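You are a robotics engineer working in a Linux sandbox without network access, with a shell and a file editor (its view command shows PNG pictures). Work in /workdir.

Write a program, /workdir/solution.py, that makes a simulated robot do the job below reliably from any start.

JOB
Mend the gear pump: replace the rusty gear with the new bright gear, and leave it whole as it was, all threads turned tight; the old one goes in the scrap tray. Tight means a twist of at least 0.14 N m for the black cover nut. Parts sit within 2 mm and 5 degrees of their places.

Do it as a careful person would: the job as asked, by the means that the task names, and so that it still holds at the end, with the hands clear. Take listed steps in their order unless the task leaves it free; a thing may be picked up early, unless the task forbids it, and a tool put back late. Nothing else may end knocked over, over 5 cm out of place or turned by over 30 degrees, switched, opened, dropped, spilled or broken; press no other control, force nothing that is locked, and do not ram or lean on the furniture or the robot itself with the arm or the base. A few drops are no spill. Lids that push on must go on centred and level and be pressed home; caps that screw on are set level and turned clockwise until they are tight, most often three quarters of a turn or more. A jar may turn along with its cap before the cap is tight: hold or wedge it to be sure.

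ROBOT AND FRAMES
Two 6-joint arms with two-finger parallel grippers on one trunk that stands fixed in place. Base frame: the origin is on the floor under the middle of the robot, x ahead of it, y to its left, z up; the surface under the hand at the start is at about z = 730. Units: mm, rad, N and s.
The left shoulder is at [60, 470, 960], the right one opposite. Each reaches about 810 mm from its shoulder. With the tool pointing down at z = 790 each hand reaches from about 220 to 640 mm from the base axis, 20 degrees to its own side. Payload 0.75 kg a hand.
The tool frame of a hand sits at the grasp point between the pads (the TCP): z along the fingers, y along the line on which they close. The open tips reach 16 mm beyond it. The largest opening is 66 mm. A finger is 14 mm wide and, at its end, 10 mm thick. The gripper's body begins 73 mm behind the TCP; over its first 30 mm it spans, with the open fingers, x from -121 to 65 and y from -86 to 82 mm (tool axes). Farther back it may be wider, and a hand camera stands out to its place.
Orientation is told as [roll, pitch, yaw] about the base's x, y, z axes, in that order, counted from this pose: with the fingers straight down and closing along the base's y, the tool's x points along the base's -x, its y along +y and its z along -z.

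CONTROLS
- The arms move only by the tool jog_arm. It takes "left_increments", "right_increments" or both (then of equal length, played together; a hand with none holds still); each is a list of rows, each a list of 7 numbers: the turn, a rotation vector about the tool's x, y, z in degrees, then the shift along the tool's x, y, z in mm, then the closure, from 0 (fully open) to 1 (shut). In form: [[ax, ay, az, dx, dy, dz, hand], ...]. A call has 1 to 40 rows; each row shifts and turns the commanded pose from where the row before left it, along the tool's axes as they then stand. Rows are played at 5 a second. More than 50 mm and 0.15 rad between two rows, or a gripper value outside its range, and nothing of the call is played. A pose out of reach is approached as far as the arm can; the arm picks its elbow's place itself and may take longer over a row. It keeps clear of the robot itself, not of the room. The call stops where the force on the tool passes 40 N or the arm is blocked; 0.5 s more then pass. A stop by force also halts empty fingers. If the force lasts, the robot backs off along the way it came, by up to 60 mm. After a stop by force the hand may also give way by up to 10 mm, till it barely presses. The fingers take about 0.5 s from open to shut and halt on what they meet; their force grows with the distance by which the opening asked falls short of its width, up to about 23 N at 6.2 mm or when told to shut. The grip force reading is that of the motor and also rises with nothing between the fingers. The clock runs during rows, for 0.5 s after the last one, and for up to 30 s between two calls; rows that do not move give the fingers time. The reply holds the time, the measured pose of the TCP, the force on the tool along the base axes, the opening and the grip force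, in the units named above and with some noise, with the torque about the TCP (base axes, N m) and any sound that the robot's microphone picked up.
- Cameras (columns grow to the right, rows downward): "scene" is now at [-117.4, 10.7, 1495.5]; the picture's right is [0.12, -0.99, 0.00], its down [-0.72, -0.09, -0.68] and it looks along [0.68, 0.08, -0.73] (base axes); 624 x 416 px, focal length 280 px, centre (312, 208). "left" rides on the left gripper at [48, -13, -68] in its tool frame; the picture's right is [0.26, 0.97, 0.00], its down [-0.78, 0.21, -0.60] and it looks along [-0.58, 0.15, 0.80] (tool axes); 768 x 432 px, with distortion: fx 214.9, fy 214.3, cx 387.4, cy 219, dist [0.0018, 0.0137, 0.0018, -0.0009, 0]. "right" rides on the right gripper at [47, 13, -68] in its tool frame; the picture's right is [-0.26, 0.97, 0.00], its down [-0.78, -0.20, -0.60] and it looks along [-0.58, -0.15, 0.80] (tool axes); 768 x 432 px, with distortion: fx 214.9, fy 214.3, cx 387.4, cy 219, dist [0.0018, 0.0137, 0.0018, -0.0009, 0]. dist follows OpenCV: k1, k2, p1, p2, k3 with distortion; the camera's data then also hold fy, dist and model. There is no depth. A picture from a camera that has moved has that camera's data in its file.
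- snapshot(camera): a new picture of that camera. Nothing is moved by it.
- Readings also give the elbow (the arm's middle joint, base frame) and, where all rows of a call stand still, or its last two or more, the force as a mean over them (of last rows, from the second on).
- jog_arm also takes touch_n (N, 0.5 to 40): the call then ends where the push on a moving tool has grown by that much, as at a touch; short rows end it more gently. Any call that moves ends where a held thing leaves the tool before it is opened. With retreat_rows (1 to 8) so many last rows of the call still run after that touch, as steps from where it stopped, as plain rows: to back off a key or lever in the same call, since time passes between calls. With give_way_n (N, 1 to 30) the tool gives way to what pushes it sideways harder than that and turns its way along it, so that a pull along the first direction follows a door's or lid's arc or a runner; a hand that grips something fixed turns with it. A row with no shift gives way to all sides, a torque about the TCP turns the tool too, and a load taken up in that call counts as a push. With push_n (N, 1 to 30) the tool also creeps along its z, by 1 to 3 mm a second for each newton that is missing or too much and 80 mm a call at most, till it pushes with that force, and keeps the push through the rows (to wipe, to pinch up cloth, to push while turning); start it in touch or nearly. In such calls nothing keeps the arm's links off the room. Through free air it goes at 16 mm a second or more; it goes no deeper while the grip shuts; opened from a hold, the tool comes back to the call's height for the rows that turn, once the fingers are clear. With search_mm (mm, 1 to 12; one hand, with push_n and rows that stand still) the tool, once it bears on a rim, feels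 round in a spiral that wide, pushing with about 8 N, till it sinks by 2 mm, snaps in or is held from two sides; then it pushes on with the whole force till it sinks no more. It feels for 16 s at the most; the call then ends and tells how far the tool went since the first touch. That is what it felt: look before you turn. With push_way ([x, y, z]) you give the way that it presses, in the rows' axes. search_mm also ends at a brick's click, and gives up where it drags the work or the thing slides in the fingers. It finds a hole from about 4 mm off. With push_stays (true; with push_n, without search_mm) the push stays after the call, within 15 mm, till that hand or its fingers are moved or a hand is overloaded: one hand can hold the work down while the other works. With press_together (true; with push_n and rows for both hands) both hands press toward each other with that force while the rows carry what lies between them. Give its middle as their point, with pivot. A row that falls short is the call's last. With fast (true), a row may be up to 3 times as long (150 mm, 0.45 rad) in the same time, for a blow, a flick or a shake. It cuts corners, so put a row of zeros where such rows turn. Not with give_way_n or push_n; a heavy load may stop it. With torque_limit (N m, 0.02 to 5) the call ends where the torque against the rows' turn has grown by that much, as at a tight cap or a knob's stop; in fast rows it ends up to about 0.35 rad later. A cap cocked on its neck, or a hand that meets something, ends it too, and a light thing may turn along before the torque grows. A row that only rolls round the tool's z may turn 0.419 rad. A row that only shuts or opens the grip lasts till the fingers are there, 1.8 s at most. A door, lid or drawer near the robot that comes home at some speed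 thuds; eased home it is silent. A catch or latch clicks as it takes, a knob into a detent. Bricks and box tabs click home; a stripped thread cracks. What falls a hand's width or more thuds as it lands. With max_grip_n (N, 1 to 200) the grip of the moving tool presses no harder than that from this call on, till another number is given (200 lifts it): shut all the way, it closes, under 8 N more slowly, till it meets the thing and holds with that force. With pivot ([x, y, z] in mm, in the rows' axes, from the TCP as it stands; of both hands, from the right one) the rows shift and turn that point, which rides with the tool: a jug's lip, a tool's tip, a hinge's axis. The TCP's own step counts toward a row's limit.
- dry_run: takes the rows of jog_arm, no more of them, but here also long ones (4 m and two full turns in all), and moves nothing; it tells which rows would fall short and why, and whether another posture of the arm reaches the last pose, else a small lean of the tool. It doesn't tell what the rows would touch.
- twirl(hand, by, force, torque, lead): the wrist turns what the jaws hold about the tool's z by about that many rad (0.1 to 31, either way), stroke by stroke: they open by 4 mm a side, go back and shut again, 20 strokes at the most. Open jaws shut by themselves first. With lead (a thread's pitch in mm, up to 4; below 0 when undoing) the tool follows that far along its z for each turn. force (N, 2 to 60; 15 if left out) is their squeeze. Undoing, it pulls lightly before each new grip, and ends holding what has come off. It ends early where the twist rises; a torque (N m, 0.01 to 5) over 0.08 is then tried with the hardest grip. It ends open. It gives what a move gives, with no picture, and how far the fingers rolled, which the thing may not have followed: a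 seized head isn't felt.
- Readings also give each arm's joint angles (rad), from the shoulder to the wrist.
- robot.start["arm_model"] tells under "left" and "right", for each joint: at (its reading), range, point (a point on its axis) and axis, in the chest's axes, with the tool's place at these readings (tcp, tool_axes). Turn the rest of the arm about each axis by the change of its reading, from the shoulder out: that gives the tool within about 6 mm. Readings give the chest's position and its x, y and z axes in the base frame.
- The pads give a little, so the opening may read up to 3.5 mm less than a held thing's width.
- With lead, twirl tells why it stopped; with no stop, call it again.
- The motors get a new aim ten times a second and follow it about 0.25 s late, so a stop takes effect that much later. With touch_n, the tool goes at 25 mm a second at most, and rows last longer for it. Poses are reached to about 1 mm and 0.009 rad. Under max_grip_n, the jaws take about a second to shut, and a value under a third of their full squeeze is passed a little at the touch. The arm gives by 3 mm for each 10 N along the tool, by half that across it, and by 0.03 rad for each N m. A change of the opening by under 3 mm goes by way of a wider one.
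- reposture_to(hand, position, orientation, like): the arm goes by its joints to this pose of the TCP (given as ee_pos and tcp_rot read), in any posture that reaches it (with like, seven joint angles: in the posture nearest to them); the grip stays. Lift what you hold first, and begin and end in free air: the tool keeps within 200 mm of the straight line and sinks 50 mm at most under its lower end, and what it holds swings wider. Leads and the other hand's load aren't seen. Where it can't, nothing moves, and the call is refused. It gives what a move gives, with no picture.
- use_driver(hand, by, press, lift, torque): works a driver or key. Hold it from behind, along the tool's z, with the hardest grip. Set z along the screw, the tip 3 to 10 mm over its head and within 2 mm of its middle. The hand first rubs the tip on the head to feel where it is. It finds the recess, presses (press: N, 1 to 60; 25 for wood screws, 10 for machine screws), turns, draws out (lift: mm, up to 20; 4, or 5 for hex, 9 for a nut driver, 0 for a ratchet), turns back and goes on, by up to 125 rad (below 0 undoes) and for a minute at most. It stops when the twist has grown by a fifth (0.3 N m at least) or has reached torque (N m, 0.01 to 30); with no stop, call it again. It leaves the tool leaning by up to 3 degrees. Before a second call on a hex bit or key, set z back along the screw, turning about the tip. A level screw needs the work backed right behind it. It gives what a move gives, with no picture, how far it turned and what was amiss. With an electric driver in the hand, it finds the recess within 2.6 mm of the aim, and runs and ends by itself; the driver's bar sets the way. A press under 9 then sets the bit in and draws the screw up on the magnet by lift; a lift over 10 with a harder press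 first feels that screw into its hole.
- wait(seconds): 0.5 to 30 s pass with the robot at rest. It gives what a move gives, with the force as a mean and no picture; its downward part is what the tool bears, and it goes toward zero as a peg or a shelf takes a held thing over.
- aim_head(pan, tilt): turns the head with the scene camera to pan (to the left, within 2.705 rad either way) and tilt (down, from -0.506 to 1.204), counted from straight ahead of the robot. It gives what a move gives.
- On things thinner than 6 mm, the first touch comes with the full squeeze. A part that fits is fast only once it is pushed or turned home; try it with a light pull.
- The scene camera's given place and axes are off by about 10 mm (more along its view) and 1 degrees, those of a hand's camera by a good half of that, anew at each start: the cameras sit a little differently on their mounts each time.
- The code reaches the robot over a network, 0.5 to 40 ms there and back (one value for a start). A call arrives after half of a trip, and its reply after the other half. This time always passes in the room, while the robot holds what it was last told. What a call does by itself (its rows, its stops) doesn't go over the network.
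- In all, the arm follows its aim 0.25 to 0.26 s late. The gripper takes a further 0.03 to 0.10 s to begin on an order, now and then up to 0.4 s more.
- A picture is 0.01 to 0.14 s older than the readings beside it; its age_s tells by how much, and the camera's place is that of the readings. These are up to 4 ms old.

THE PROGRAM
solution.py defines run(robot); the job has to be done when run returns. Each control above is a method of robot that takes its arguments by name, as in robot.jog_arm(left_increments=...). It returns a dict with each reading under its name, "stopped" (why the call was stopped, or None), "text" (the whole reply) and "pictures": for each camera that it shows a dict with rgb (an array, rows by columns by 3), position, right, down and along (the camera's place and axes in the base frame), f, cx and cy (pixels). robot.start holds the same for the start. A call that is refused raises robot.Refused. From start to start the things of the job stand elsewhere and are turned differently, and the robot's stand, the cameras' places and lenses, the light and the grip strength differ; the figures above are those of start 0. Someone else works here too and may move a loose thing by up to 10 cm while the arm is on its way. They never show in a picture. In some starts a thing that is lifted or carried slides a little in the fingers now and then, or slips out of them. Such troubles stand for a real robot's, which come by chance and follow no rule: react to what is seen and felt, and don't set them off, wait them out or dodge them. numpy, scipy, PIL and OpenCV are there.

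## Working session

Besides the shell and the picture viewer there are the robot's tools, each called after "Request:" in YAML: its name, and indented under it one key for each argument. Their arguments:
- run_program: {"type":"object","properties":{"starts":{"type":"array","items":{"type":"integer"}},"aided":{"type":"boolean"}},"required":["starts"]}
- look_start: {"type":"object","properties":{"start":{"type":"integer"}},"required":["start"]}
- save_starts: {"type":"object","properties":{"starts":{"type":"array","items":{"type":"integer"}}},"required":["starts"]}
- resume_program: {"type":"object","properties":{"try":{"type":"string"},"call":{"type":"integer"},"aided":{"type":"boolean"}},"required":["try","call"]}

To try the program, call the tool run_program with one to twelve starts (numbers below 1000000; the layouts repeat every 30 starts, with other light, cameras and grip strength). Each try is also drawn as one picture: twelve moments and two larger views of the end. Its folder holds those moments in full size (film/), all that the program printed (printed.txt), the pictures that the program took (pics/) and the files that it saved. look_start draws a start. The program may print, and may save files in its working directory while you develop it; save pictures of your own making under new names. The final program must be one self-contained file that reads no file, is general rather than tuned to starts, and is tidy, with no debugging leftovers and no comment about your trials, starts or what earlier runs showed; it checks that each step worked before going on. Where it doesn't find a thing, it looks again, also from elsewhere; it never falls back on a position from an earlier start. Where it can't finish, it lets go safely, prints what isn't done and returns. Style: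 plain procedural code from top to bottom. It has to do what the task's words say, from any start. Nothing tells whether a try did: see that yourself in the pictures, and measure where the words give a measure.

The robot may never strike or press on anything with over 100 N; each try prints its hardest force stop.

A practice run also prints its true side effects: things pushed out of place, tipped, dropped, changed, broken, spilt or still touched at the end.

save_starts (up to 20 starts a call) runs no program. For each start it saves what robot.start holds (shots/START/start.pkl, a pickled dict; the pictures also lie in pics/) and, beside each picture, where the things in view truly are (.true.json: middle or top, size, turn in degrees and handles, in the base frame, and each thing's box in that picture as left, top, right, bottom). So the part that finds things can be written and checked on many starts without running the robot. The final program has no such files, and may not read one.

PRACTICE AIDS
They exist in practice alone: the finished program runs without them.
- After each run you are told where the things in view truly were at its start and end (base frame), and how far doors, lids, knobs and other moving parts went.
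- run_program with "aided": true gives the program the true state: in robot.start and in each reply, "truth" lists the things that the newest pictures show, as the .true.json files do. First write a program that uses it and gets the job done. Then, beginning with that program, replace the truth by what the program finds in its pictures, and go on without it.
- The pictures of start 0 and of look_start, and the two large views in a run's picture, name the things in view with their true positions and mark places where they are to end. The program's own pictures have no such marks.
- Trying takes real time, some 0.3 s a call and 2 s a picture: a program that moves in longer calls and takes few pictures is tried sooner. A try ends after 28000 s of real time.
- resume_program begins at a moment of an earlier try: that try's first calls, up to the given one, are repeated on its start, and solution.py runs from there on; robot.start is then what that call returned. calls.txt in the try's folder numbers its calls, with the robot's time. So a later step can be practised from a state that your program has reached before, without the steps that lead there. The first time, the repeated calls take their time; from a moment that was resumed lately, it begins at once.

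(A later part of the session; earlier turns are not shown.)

View /tmp/a.png

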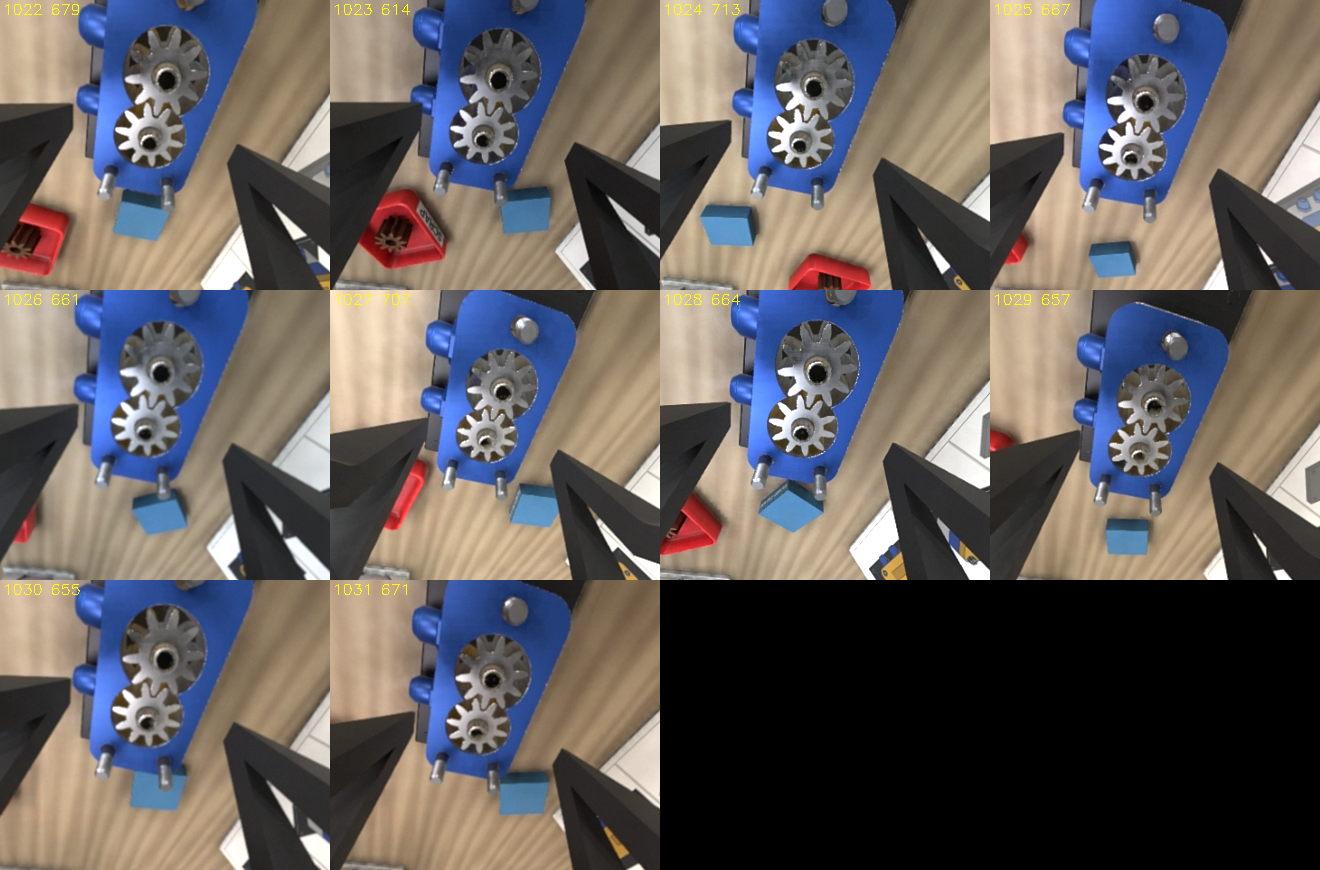

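```bash
cd /workdir; cmp solution.py /tmp/final_047.py && echo same; wc -l solution.py; ls; ls dev; df -h /workdir | tail -1
```

```text
same
2107 solution.py
dev
pics
runs
shots
solution.py
src
start0
build.py
cartons.py
digest.py
drv30.py
e1.py
e10.py
e11.py
e12.py
e13.py
e14.py
e15.py
e16.py
e17.py
e18.py
e19.py
e2.py
e20.py
e21.py
e22.py
e23.py
e24.py
e3.py
e4.py
e5.py
e6.py
e7.py
e8.py
e9.py
ed.py
final.py
fing.py
fing2.py
flip30.py
full.py
hook.py
inside.py
kin.py
lib0.py
lint.py
lying.py
lying_cases.py
mont.py
nutstart.py
plan30.py
pulls.py
pump1.py
pump2.py
rl.py
shove_map.py
side.py
stops.py
tumbled.py
vis.py
weak.py
/dev/vda        252G  9.3G   72G  12% /
```

Request:
run_program:
  starts: [1032,1033,1034,1035,1036,1037,1038,1039,1040,1041]

```text
start 1032: the program ran to its end; ended at 1485 s after 919 calls; force stops 0; side effects: none; picture: runs/048_start1032/film.png
truly, at the start (base frame, mm): bright gear middle [504.0, -35.0, 764.0], turned -112.0 degrees; blue gear housing middle [475.0, 121.0, 792.0], turned -90.0 degrees; gold pump cover middle [475.0, 121.0, 814.0], turned -90.0 degrees; black cover nut middle [475.0, 166.0, 827.0], turned -90.0 degrees; black cover nut middle [457.0, 77.0, 827.0], turned -90.0 degrees; black cover nut middle [492.0, 77.0, 827.0], turned -90.0 degrees; scrap tray top [384.0, -86.0, 734.0], turned -89.0 degrees; scrap tray middle [384.0, -86.0, 744.0], turned -89.0 degrees; forged piston middle [365.0, -291.0, 791.0], turned -90.0 degrees; yellow nut driver middle [545.0, 280.0, 804.0], turned -90.0 degrees; gear carton middle [504.0, -35.0, 740.0], turned -112.0 degrees
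truly, at the end (base frame, mm): blue gear housing middle [475.0, 120.0, 792.0], turned -90.0 degrees; gold pump cover middle [475.0, 120.0, 814.0], turned -90.0 degrees; black cover nut middle [475.0, 166.0, 827.0], turned 140.0 degrees; black cover nut middle [457.0, 77.0, 827.0], turned 135.0 degrees; black cover nut middle [492.0, 77.0, 827.0], turned 118.0 degrees; rusty gear middle [384.0, -90.0, 748.0], turned 11.0 degrees; scrap tray top [384.0, -86.0, 734.0], turned -89.0 degrees; forged piston middle [365.0, -291.0, 791.0], turned -90.0 degrees; steel wrist pin middle [365.0, -445.0, 769.0], turned 90.0 degrees; red pin button middle [365.0, -397.0, 747.0], turned 90.0 degrees; black guide plate middle [343.0, 528.0, 764.0], turned -90.0 degrees; rocker stud middle [335.0, 588.0, 761.0], turned 90.0 degrees; rocker stud middle [335.0, 624.0, 761.0], turned 90.0 degrees; yellow nut driver middle [545.0, 280.0, 804.0], turned -90.0 degrees; scrap tray middle [384.0, -86.0, 744.0], turned -89.0 degrees; silver spring retainer middle [335.0, 665.0, 758.0], turned 90.0 degrees
The housing has slipped out of the left hand.
The first nut stands 0.29 N m, as read at the wrist.
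The second nut stands 0.28 N m, as read at the wrist.
The third nut stands 0.27 N m, as read at the wrist.
The pump is mended.

start 1033: the program ran to its end; ended at 1519 s after 949 calls; force stops 0; side effects: none; picture: runs/048_start1033/film.png
truly, at the start (base frame, mm): bright gear middle [490.0, -140.0, 764.0], turned -122.0 degrees; blue gear housing middle [425.0, 70.0, 792.0], turned -90.0 degrees; gold pump cover middle [425.0, 70.0, 814.0], turned -90.0 degrees; black cover nut middle [425.0, 116.0, 827.0], turned -90.0 degrees; black cover nut middle [407.0, 27.0, 827.0], turned -90.0 degrees; scrap tray top [291.0, -27.0, 734.0], turned -98.0 degrees; scrap tray middle [291.0, -27.0, 744.0], turned -98.0 degrees; gear carton middle [490.0, -140.0, 740.0], turned -122.0 degrees; yellow nut driver middle [495.0, 230.0, 804.0], turned -90.0 degrees; forged piston middle [315.0, -341.0, 791.0], turned -90.0 degrees; gear pump leaflet middle [678.0, 61.0, 863.0], turned -88.0 degrees; black guide plate middle [293.0, 478.0, 764.0], turned -90.0 degrees
truly, at the end (base frame, mm): blue gear housing middle [425.0, 70.0, 792.0], turned -90.0 degrees; gold pump cover middle [425.0, 70.0, 814.0], turned -90.0 degrees; black cover nut middle [425.0, 116.0, 827.0], turned 133.0 degrees; black cover nut middle [407.0, 27.0, 827.0], turned 129.0 degrees; black cover nut middle [442.0, 27.0, 827.0], turned 116.0 degrees; rusty gear middle [292.0, -29.0, 748.0], turned -12.0 degrees; scrap tray top [291.0, -27.0, 734.0], turned -98.0 degrees; forged piston middle [315.0, -341.0, 791.0], turned -90.0 degrees; black guide plate middle [293.0, 478.0, 764.0], turned -90.0 degrees; red pin button middle [315.0, -447.0, 747.0], turned 90.0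 degrees; steel wrist pin middle [315.0, -495.0, 769.0], turned 90.0 degrees; rocker stud middle [285.0, 538.0, 761.0], turned 90.0 degrees; rocker stud middle [285.0, 574.0, 761.0], turned 90.0 degrees; silver spring retainer middle [285.0, 615.0, 758.0], turned 90.0 degrees; yellow nut driver middle [495.0, 230.0, 804.0], turned -90.0 degrees; gear carton middle [490.0, -141.0, 740.0], turned -122.0 degrees
The first nut stands 0.27 N m, as read at the wrist.
The second nut stands 0.27 N m, as read at the wrist.
The third nut stands 0.26 N m, as read at the wrist.
The pump is mended.

start 1034: the program ran to its end; ended at 1415 s after 902 calls; force stops 0; side effects: none; picture: runs/048_start1034/film.png
truly, at the start (base frame, mm): bright gear middle [418.0, -117.0, 764.0], turned -56.0 degrees; blue gear housing middle [425.0, 121.0, 792.0], turned -90.0 degrees; gold pump cover middle [425.0, 121.0, 814.0], turned -90.0 degrees; black cover nut middle [425.0, 166.0, 827.0], turned -90.0 degrees; black cover nut middle [407.0, 77.0, 827.0], turned -90.0 degrees; black cover nut middle [442.0, 77.0, 827.0], turned -90.0 degrees; scrap tray top [326.0, 7.0, 734.0], turned 111.0 degrees; yellow nut driver middle [495.0, 280.0, 804.0], turned -90.0 degrees; scrap tray middle [326.0, 7.0, 744.0], turned 111.0 degrees; gear carton middle [418.0, -117.0, 740.0], turned -56.0 degrees; forged piston middle [315.0, -291.0, 791.0], turned -90.0 degrees; gear pump leaflet middle [643.0, 159.0, 863.0], turned -88.0 degrees; black guide plate middle [293.0, 528.0, 764.0], turned -90.0 degrees; rocker stud middle [285.0, 588.0, 761.0], turned 90.0 degrees
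truly, at the end (base frame, mm): blue gear housing middle [425.0, 120.0, 792.0], turned -90.0 degrees; gold pump cover middle [425.0, 121.0, 814.0], turned -90.0 degrees; black cover nut middle [425.0, 166.0, 827.0], turned 139.0 degrees; black cover nut middle [407.0, 77.0, 827.0], turned 116.0 degrees; black cover nut middle [442.0, 77.0, 827.0], turned 134.0 degrees; rusty gear middle [327.0, 6.0, 748.0], turned 9.0 degrees; scrap tray top [326.0, 7.0, 734.0], turned 111.0 degrees; forged piston middle [315.0, -291.0, 791.0], turned -90.0 degrees; steel wrist pin middle [315.0, -445.0, 769.0], turned 90.0 degrees; red pin button middle [315.0, -397.0, 747.0], turned 90.0 degrees; black guide plate middle [293.0, 528.0, 764.0], turned -90.0 degrees; yellow nut driver middle [495.0, 280.0, 804.0], turned -90.0 degrees; rocker stud middle [285.0, 588.0, 761.0], turned 90.0 degrees; rocker stud middle [285.0, 624.0, 761.0], turned 90.0 degrees; silver spring retainer middle [285.0, 665.0, 758.0], turned 90.0 degrees; gear carton middle [418.0, -117.0, 740.0], turned -56.0 degrees
The first nut stands 0.27 N m, as read at the wrist.
The second nut stands 0.27 N m, as read at the wrist.
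The third nut stands 0.28 N m, as read at the wrist.
The pump is mended.

start 1035: the program ran to its end; ended at 1382 s after 887 calls; force stops 0; side effects: none; picture: runs/048_start1035/film.png
truly, at the start (base frame, mm): bright gear middle [490.0, -50.0, 764.0], turned -100.0 degrees; blue gear housing middle [425.0, 121.0, 792.0], turned -90.0 degrees; gold pump cover middle [425.0, 121.0, 814.0], turned -90.0 degrees; black cover nut middle [425.0, 166.0, 827.0], turned -90.0 degrees; black cover nut middle [407.0, 77.0, 827.0], turned -90.0 degrees; black cover nut middle [442.0, 77.0, 827.0], turned -90.0 degrees; scrap tray top [352.0, -34.0, 734.0], turned 174.0 degrees; scrap tray middle [352.0, -34.0, 744.0], turned 174.0 degrees; gear carton middle [490.0, -50.0, 740.0], turned -100.0 degrees; forged piston middle [315.0, -291.0, 791.0], turned -90.0 degrees; yellow nut driver middle [495.0, 280.0, 804.0], turned -90.0 degrees; gear pump leaflet middle [706.0, 99.0, 863.0], turned -96.0 degrees; red pin button middle [315.0, -397.0, 747.0], turned 90.0 degrees
truly, at the end (base frame, mm): blue gear housing middle [426.0, 121.0, 792.0], turned -90.0 degrees; gold pump cover middle [425.0, 121.0, 814.0], turned -90.0 degrees; black cover nut middle [425.0, 166.0, 827.0], turned 137.0 degrees; black cover nut middle [407.0, 77.0, 827.0], turned 132.0 degrees; black cover nut middle [442.0, 77.0, 827.0], turned 133.0 degrees; rusty gear middle [354.0, -33.0, 748.0], turned -59.0 degrees; scrap tray top [352.0, -34.0, 734.0], turned 174.0 degrees; forged piston middle [315.0, -291.0, 791.0], turned -90.0 degrees; steel wrist pin middle [315.0, -445.0, 769.0], turned 90.0 degrees; red pin button middle [315.0, -397.0, 747.0],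 turned 90.0 degrees; black guide plate middle [293.0, 528.0, 764.0], turned -90.0 degrees; rocker stud middle [285.0, 588.0, 761.0], turned 90.0 degrees; yellow nut driver middle [495.0, 280.0, 804.0], turned -90.0 degrees; rocker stud middle [285.0, 624.0, 761.0], turned 90.0 degrees; silver spring retainer middle [285.0, 665.0, 758.0], turned 90.0 degrees; scrap tray middle [352.0, -34.0, 744.0], turned 174.0 degrees
The first nut stands 0.27 N m, as read at the wrist.
The second nut stands 0.26 N m, as read at the wrist.
The third nut stands 0.26 N m, as read at the wrist.
The pump is mended.

start 1036: the program ran to its end; ended at 1440 s after 953 calls; force stops 0; side effects: none; picture: runs/048_start1036/film.png
truly, at the start (base frame, mm): bright gear middle [533.0, -61.0, 764.0], turned -67.0 degrees; blue gear housing middle [425.0, 70.0, 792.0], turned -90.0 degrees; gold pump cover middle [425.0, 70.0, 814.0], turned -90.0 degrees; black cover nut middle [425.0, 116.0, 827.0], turned -90.0 degrees; black cover nut middle [407.0, 27.0, 827.0], turned -90.0 degrees; black cover nut middle [442.0, 27.0, 827.0], turned -90.0 degrees; scrap tray top [307.0, -74.0, 734.0], turned -67.0 degrees; yellow nut driver middle [495.0, 230.0, 804.0], turned -90.0 degrees; scrap tray middle [307.0, -74.0, 744.0], turned -67.0 degrees; black guide plate middle [293.0, 478.0, 764.0], turned -90.0 degrees; forged piston middle [315.0, -341.0, 791.0], turned -90.0 degrees; gear carton middle [533.0, -61.0, 740.0], turned -67.0 degrees; rocker stud middle [285.0, 538.0, 761.0], turned 90.0 degrees; rocker stud middle [285.0, 574.0, 761.0], turned 90.0 degrees
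truly, at the end (base frame, mm): blue gear housing middle [426.0, 70.0, 792.0], turned -90.0 degrees; gold pump cover middle [425.0, 71.0, 814.0], turned -90.0 degrees; black cover nut middle [425.0, 116.0, 827.0], turned 136.0 degrees; black cover nut middle [407.0, 27.0, 827.0], turned 130.0 degrees; black cover nut middle [442.0, 27.0, 827.0], turned 131.0 degrees; rusty gear middle [308.0, -78.0, 748.0], turned 40.0 degrees; scrap tray top [308.0, -77.0, 734.0], turned -67.0 degrees; forged piston middle [315.0, -341.0, 791.0], turned -90.0 degrees; black guide plate middle [293.0, 478.0, 764.0], turned -90.0 degrees; red pin button middle [315.0, -447.0, 747.0], turned 90.0 degrees; steel wrist pin middle [315.0, -495.0, 769.0], turned 90.0 degrees; rocker stud middle [285.0, 538.0, 761.0], turned 90.0 degrees; rocker stud middle [285.0, 574.0, 761.0], turned 90.0 degrees; silver spring retainer middle [285.0, 615.0, 758.0], turned 90.0 degrees; yellow nut driver middle [495.0, 230.0, 804.0], turned -90.0 degrees; scrap tray middle [308.0, -77.0, 744.0], turned -67.0 degrees
The cover has slipped out of the left hand.
The first nut stands 0.26 N m, as read at the wrist.
The second nut stands 0.26 N m, as read at the wrist.
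The third nut stands 0.24 N m, as read at the wrist.
The pump is mended.

start 1037: the program ran to its end; ended at 1452 s after 916 calls; force stops 0; side effects: none; picture: runs/048_start1037/film.png
truly, at the start (base frame, mm): bright gear middle [434.0, -62.0, 764.0], turned -70.0 degrees; blue gear housing middle [425.0, 120.0, 792.0], turned -90.0 degrees; gold pump cover middle [425.0, 120.0, 814.0], turned -90.0 degrees; black cover nut middle [425.0, 166.0, 827.0], turned -90.0 degrees; black cover nut middle [407.0, 77.0, 827.0], turned -90.0 degrees; black cover nut middle [442.0, 77.0, 827.0], turned -90.0 degrees; scrap tray top [292.0, 13.0, 734.0], turned -88.0 degrees; gear carton middle [434.0, -62.0, 740.0], turned -70.0 degrees; scrap tray middle [292.0, 13.0, 744.0], turned -88.0 degrees; forged piston middle [315.0, -291.0, 791.0], turned -90.0 degrees; yellow nut driver middle [495.0, 280.0, 804.0], turned -90.0 degrees; gear pump leaflet middle [672.0, 24.0, 863.0], turned -99.0 degrees; red pin button middle [315.0, -397.0, 747.0], turned 90.0 degrees; black guide plate middle [293.0, 528.0, 764.0], turned -90.0 degrees; steel wrist pin middle [315.0, -445.0, 769.0], turned 90.0 degrees
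truly, at the end (base frame, mm): blue gear housing middle [425.0, 120.0, 792.0], turned -90.0 degrees; gold pump cover middle [425.0, 120.0, 814.0], turned -89.0 degrees; black cover nut middle [425.0, 166.0, 827.0], turned 143.0 degrees; black cover nut middle [408.0, 77.0, 827.0], turned 140.0 degrees; black cover nut middle [443.0, 77.0, 827.0], turned 139.0 degrees; rusty gear middle [293.0, 12.0, 748.0], turned 6.0 degrees; scrap tray top [293.0, 12.0, 734.0], turned -88.0 degrees; forged piston middle [315.0, -291.0, 791.0], turned -90.0 degrees; steel wrist pin middle [315.0, -445.0, 769.0], turned 90.0 degrees; red pin button middle [315.0, -397.0, 747.0], turned 90.0 degrees; black guide plate middle [293.0, 528.0, 764.0], turned -90.0 degrees; yellow nut driver middle [495.0, 280.0, 804.0], turned -90.0 degrees; rocker stud middle [285.0, 588.0, 761.0], turned 90.0 degrees; rocker stud middle [285.0, 624.0, 761.0], turned 90.0 degrees; silver spring retainer middle [285.0, 665.0, 758.0], turned 90.0 degrees; gear carton middle [434.0, -62.0, 740.0], turned -70.0 degrees
The first nut stands 0.21 N m, as read at the wrist.
The second nut stands 0.21 N m, as read at the wrist.
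The third nut stands 0.20 N m, as read at the wrist.
The pump is mended.

start 1038: the program ran to its end; ended at 1429 s after 895 calls; force stops 0; side effects: none; picture: runs/048_start1038/film.png
truly, at the start (base frame, mm): bright gear middle [443.0, -150.0, 764.0], turned -62.0 degrees; blue gear housing middle [425.0, 71.0, 792.0], turned -90.0 degrees; gold pump cover middle [425.0, 71.0, 814.0], turned -90.0 degrees; black cover nut middle [425.0, 116.0, 827.0], turned -90.0 degrees; black cover nut middle [407.0, 27.0, 827.0], turned -90.0 degrees; black cover nut middle [442.0, 27.0, 827.0], turned -90.0 degrees; scrap tray top [324.0, -104.0, 734.0], turned -97.0 degrees; scrap tray middle [324.0, -104.0, 744.0], turned -97.0 degrees; yellow nut driver middle [495.0, 230.0, 804.0], turned -90.0 degrees; gear carton middle [443.0, -150.0, 740.0], turned -62.0 degrees; forged piston middle [315.0, -341.0, 791.0], turned -90.0 degrees; gear pump leaflet middle [657.0, -19.0, 863.0], turned -82.0 degrees; black guide plate middle [293.0, 478.0, 764.0], turned -90.0 degrees; red pin button middle [315.0, -447.0, 747.0], turned 90.0 degrees; steel wrist pin middle [315.0, -495.0, 769.0], turned 90.0 degrees; rocker stud middle [285.0, 538.0, 761.0], turned 90.0 degrees
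truly, at the end (base frame, mm): blue gear housing middle [425.0, 70.0, 792.0], turned -90.0 degrees; gold pump cover middle [425.0, 70.0, 814.0], turned -90.0 degrees; black cover nut middle [425.0, 116.0, 827.0], turned 130.0 degrees; black cover nut middle [407.0, 27.0, 827.0], turned 126.0 degrees; black cover nut middle [442.0, 27.0, 827.0], turned 127.0 degrees; rusty gear middle [324.0, -100.0, 748.0], turned 23.0 degrees; scrap tray top [324.0, -104.0, 734.0], turned -97.0 degrees; forged piston middle [315.0, -341.0, 791.0], turned -90.0 degrees; black guide plate middle [293.0, 478.0, 764.0], turned -90.0 degrees; red pin button middle [315.0, -447.0, 747.0], turned 90.0 degrees; steel wrist pin middle [315.0, -495.0, 769.0], turned 90.0 degrees; rocker stud middle [285.0, 538.0, 761.0], turned 90.0 degrees; rocker stud middle [285.0, 574.0, 761.0], turned 90.0 degrees; yellow nut driver middle [495.0, 230.0, 804.0], turned -90.0 degrees; silver spring retainer middle [285.0, 615.0, 758.0], turned 90.0 degrees; scrap tray middle [324.0, -104.0, 744.0], turned -97.0 degrees
The first nut stands 0.25 N m, as read at the wrist.
The second nut stands 0.28 N m, as read at the wrist.
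The third nut stands 0.27 N m, as read at the wrist.
The pump is mended.

start 1039: the program ran to its end; ended at 1508 s after 1023 calls; force stops 0; side effects: none; picture: runs/048_start1039/film.png
truly, at the start (base frame, mm): bright gear middle [483.0, -134.0, 764.0], turned -101.0 degrees; blue gear housing middle [425.0, 70.0, 792.0], turned -90.0 degrees; gold pump cover middle [425.0, 70.0, 814.0], turned -90.0 degrees; black cover nut middle [425.0, 116.0, 827.0], turned -90.0 degrees; black cover nut middle [407.0, 27.0, 827.0], turned -90.0 degrees; black cover nut middle [442.0, 27.0, 827.0], turned -90.0 degrees; scrap tray top [355.0, -181.0, 734.0], turned -115.0 degrees; yellow nut driver middle [495.0, 230.0, 804.0], turned -90.0 degrees; scrap tray middle [355.0, -181.0, 744.0], turned -115.0 degrees; gear carton middle [483.0, -134.0, 740.0], turned -101.0 degrees; forged piston middle [315.0, -341.0, 791.0], turned -90.0 degrees; gear pump leaflet middle [641.0, -47.0, 863.0], turned -94.0 degrees; black guide plate middle [293.0, 478.0, 764.0], turned -90.0 degrees; rocker stud middle [285.0, 538.0, 761.0], turned 90.0 degrees; red pin button middle [315.0, -447.0, 747.0], turned 90.0 degrees
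truly, at the end (base frame, mm): blue gear housing middle [425.0, 70.0, 792.0], turned -90.0 degrees; gold pump cover middle [426.0, 71.0, 814.0], turned -90.0 degrees; black cover nut middle [425.0, 116.0, 827.0], turned 131.0 degrees; black cover nut middle [408.0, 27.0, 827.0], turned 114.0 degrees; black cover nut middle [443.0, 27.0, 827.0], turned 126.0 degrees; rusty gear middle [354.0, -180.0, 748.0], turned -41.0 degrees; scrap tray top [355.0, -181.0, 734.0], turned -115.0 degrees; forged piston middle [315.0, -341.0, 791.0], turned -90.0 degrees; black guide plate middle [293.0, 478.0, 764.0], turned -90.0 degrees; red pin button middle [315.0, -447.0, 747.0], turned 90.0 degrees; steel wrist pin middle [315.0, -495.0, 769.0], turned 90.0 degrees; rocker stud middle [285.0, 538.0, 761.0], turned 90.0 degrees; scrap tray middle [355.0, -181.0, 744.0], turned -115.0 degrees; rocker stud middle [285.0, 574.0, 761.0], turned 90.0 degrees; yellow nut driver middle [495.0, 230.0, 804.0], turned -90.0 degrees; silver spring retainer middle [285.0, 615.0, 758.0], turned 90.0 degrees
The first nut stands 0.30 N m, as read at the wrist.
The second nut stands 0.27 N m, as read at the wrist.
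The third nut stands 0.28 N m, as read at the wrist.
The pump is mended.

start 1040: the program ran to its end; ended at 1513 s after 962 calls; force stops 0; side effects: none; picture: runs/048_start1040/film.png
truly, at the start (base frame, mm): bright gear middle [439.0, -98.0, 764.0], turned -117.0 degrees; blue gear housing middle [425.0, 70.0, 792.0], turned -90.0 degrees; gold pump cover middle [425.0, 70.0, 814.0], turned -90.0 degrees; black cover nut middle [425.0, 116.0, 827.0], turned -90.0 degrees; black cover nut middle [407.0, 27.0, 827.0], turned -90.0 degrees; black cover nut middle [442.0, 27.0, 827.0], turned -90.0 degrees; scrap tray top [310.0, -70.0, 734.0], turned -128.0 degrees; scrap tray middle [310.0, -70.0, 744.0], turned -128.0 degrees; gear carton middle [439.0, -98.0, 740.0], turned -117.0 degrees; yellow nut driver middle [495.0, 230.0, 804.0], turned -90.0 degrees; forged piston middle [315.0, -341.0, 791.0], turned -90.0 degrees; gear pump leaflet middle [666.0, 36.0, 863.0], turned -94.0 degrees
truly, at the end (base frame, mm): blue gear housing middle [425.0, 70.0, 792.0], turned -90.0 degrees; gold pump cover middle [425.0, 70.0, 814.0], turned -90.0 degrees; black cover nut middle [425.0, 116.0, 827.0], turned 133.0 degrees; black cover nut middle [407.0, 27.0, 827.0], turned -49.0 degrees; black cover nut middle [443.0, 27.0, 827.0], turned 99.0 degrees; rusty gear middle [309.0, -69.0, 748.0], turned -46.0 degrees; scrap tray top [310.0, -72.0, 734.0], turned -128.0 degrees; forged piston middle [315.0, -341.0, 791.0], turned -90.0 degrees; black guide plate middle [293.0, 478.0, 764.0], turned -90.0 degrees; red pin button middle [315.0, -447.0, 747.0], turned 90.0 degrees; steel wrist pin middle [315.0, -495.0, 769.0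], turned 90.0 degrees; rocker stud middle [285.0, 538.0, 761.0], turned 90.0 degrees; rocker stud middle [285.0, 574.0, 761.0], turned 90.0 degrees; silver spring retainer middle [285.0, 615.0, 758.0], turned 90.0 degrees; yellow nut driver middle [495.0, 230.0, 804.0], turned -90.0 degrees; scrap tray middle [310.0, -72.0, 744.0], turned -128.0 degrees
The first nut stands 0.27 N m, as read at the wrist.
The second nut stands 0.28 N m, as read at the wrist.
The third nut stands 0.26 N m, as read at the wrist.
The pump is mended.

start 1041: the program ran to its end; ended at 1617 s after 1040 calls; force stops 0; side effects: none; picture: runs/048_start1041/film.png
truly, at the start (base frame, mm): bright gear middle [465.0, -139.0, 764.0], turned -75.0 degrees; blue gear housing middle [425.0, 70.0, 792.0], turned -90.0 degrees; gold pump cover middle [425.0, 70.0, 814.0], turned -90.0 degrees; black cover nut middle [425.0, 116.0, 827.0], turned -90.0 degrees; black cover nut middle [407.0, 27.0, 827.0], turned -90.0 degrees; black cover nut middle [442.0, 27.0, 827.0], turned -90.0 degrees; scrap tray top [333.0, -137.0, 734.0], turned -54.0 degrees; yellow nut driver middle [495.0, 230.0, 804.0], turned -90.0 degrees; scrap tray middle [333.0, -137.0, 744.0], turned -54.0 degrees; gear carton middle [465.0, -139.0, 740.0], turned -75.0 degrees; forged piston middle [315.0, -341.0, 791.0], turned -90.0 degrees; black guide plate middle [293.0, 478.0, 764.0], turned -90.0 degrees; rocker stud middle [285.0, 538.0, 761.0], turned 90.0 degrees; red pin button middle [315.0, -447.0, 747.0], turned 90.0 degrees; gear pump leaflet middle [718.0, 8.0, 863.0], turned -87.0 degrees
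truly, at the end (base frame, mm): blue gear housing middle [425.0, 70.0, 792.0], turned -90.0 degrees; gold pump cover middle [425.0, 71.0, 814.0], turned -90.0 degrees; black cover nut middle [425.0, 116.0, 827.0], turned 132.0 degrees; black cover nut middle [407.0, 27.0, 827.0], turned -174.0 degrees; black cover nut middle [443.0, 27.0, 827.0], turned 112.0 degrees; rusty gear middle [335.0, -135.0, 748.0], turned -94.0 degrees; scrap tray top [334.0, -137.0, 734.0], turned -54.0 degrees; forged piston middle [315.0, -341.0, 791.0], turned -90.0 degrees; black guide plate middle [293.0, 478.0, 764.0], turned -90.0 degrees; red pin button middle [315.0, -447.0, 747.0], turned 90.0 degrees; steel wrist pin middle [315.0, -495.0, 769.0], turned 90.0 degrees; rocker stud middle [285.0, 538.0, 761.0], turned 90.0 degrees; rocker stud middle [285.0, 574.0, 761.0], turned 90.0 degrees; scrap tray middle [334.0, -137.0, 744.0], turned -54.0 degrees; silver spring retainer middle [285.0, 615.0, 758.0], turned 90.0 degrees; yellow nut driver middle [495.0, 230.0, 804.0], turned -90.0 degrees
The housing has slipped out of the left hand.
The old gear has slipped out of the left hand.
The first nut stands 0.26 N m, as read at the wrist.
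The second nut stands 0.27 N m, as read at the wrist.
The third nut stands 0.27 N m, as read at the wrist.
The pump is mended.
```

```bash
cd /workdir; python dev/inside.py 048; cat dev/inside.py; ls runs/048_start1040 | head; grep -v '^$' runs/048_start1040/printed.txt | head
```

```text
import sys; sys.path.insert(0,'/workdir/dev'); from rl import *
import json
S=lib(); ims=[];lab=[]
for d in sorted(glob.glob('/workdir/runs/%s*'%sys.argv[1])):
    fs=sorted(glob.glob(d+'/pics/*_left.png'),key=lambda f:int(os.path.basename(f).split('_')[0])); best=None
    n=int(os.path.basename(fs[-1]).split('_')[0])
    for f in fs:
        k=int(os.path.basename(f).split('_')[0])
        if k<0.45*n: continue
        im=cv2.imread(f); c=im[60:330,230:560,::-1].astype(np.float32)
        if (S.blue(c)>.5).mean()>.06 and (S.gold(c)>.5).mean()<.01: best=(k,im)
        if best and (S.gold(c)>.5).mean()>.15 and k>best[0]: break
    ims.append(cv2.convertScaleAbs(best[1][40:330,230:560],alpha=1.5)); lab.append('%s %d'%(d.split('start')[1],best[0]))
sheet(ims,4,labels=lab)
calls.txt
film
film.png
pics
printed.txt
solution.py
The first nut stands 0.27 N m, as read at the wrist.
The second nut stands 0.28 N m, as read at the wrist.
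The third nut stands 0.26 N m, as read at the wrist.
The pump is mended.
```

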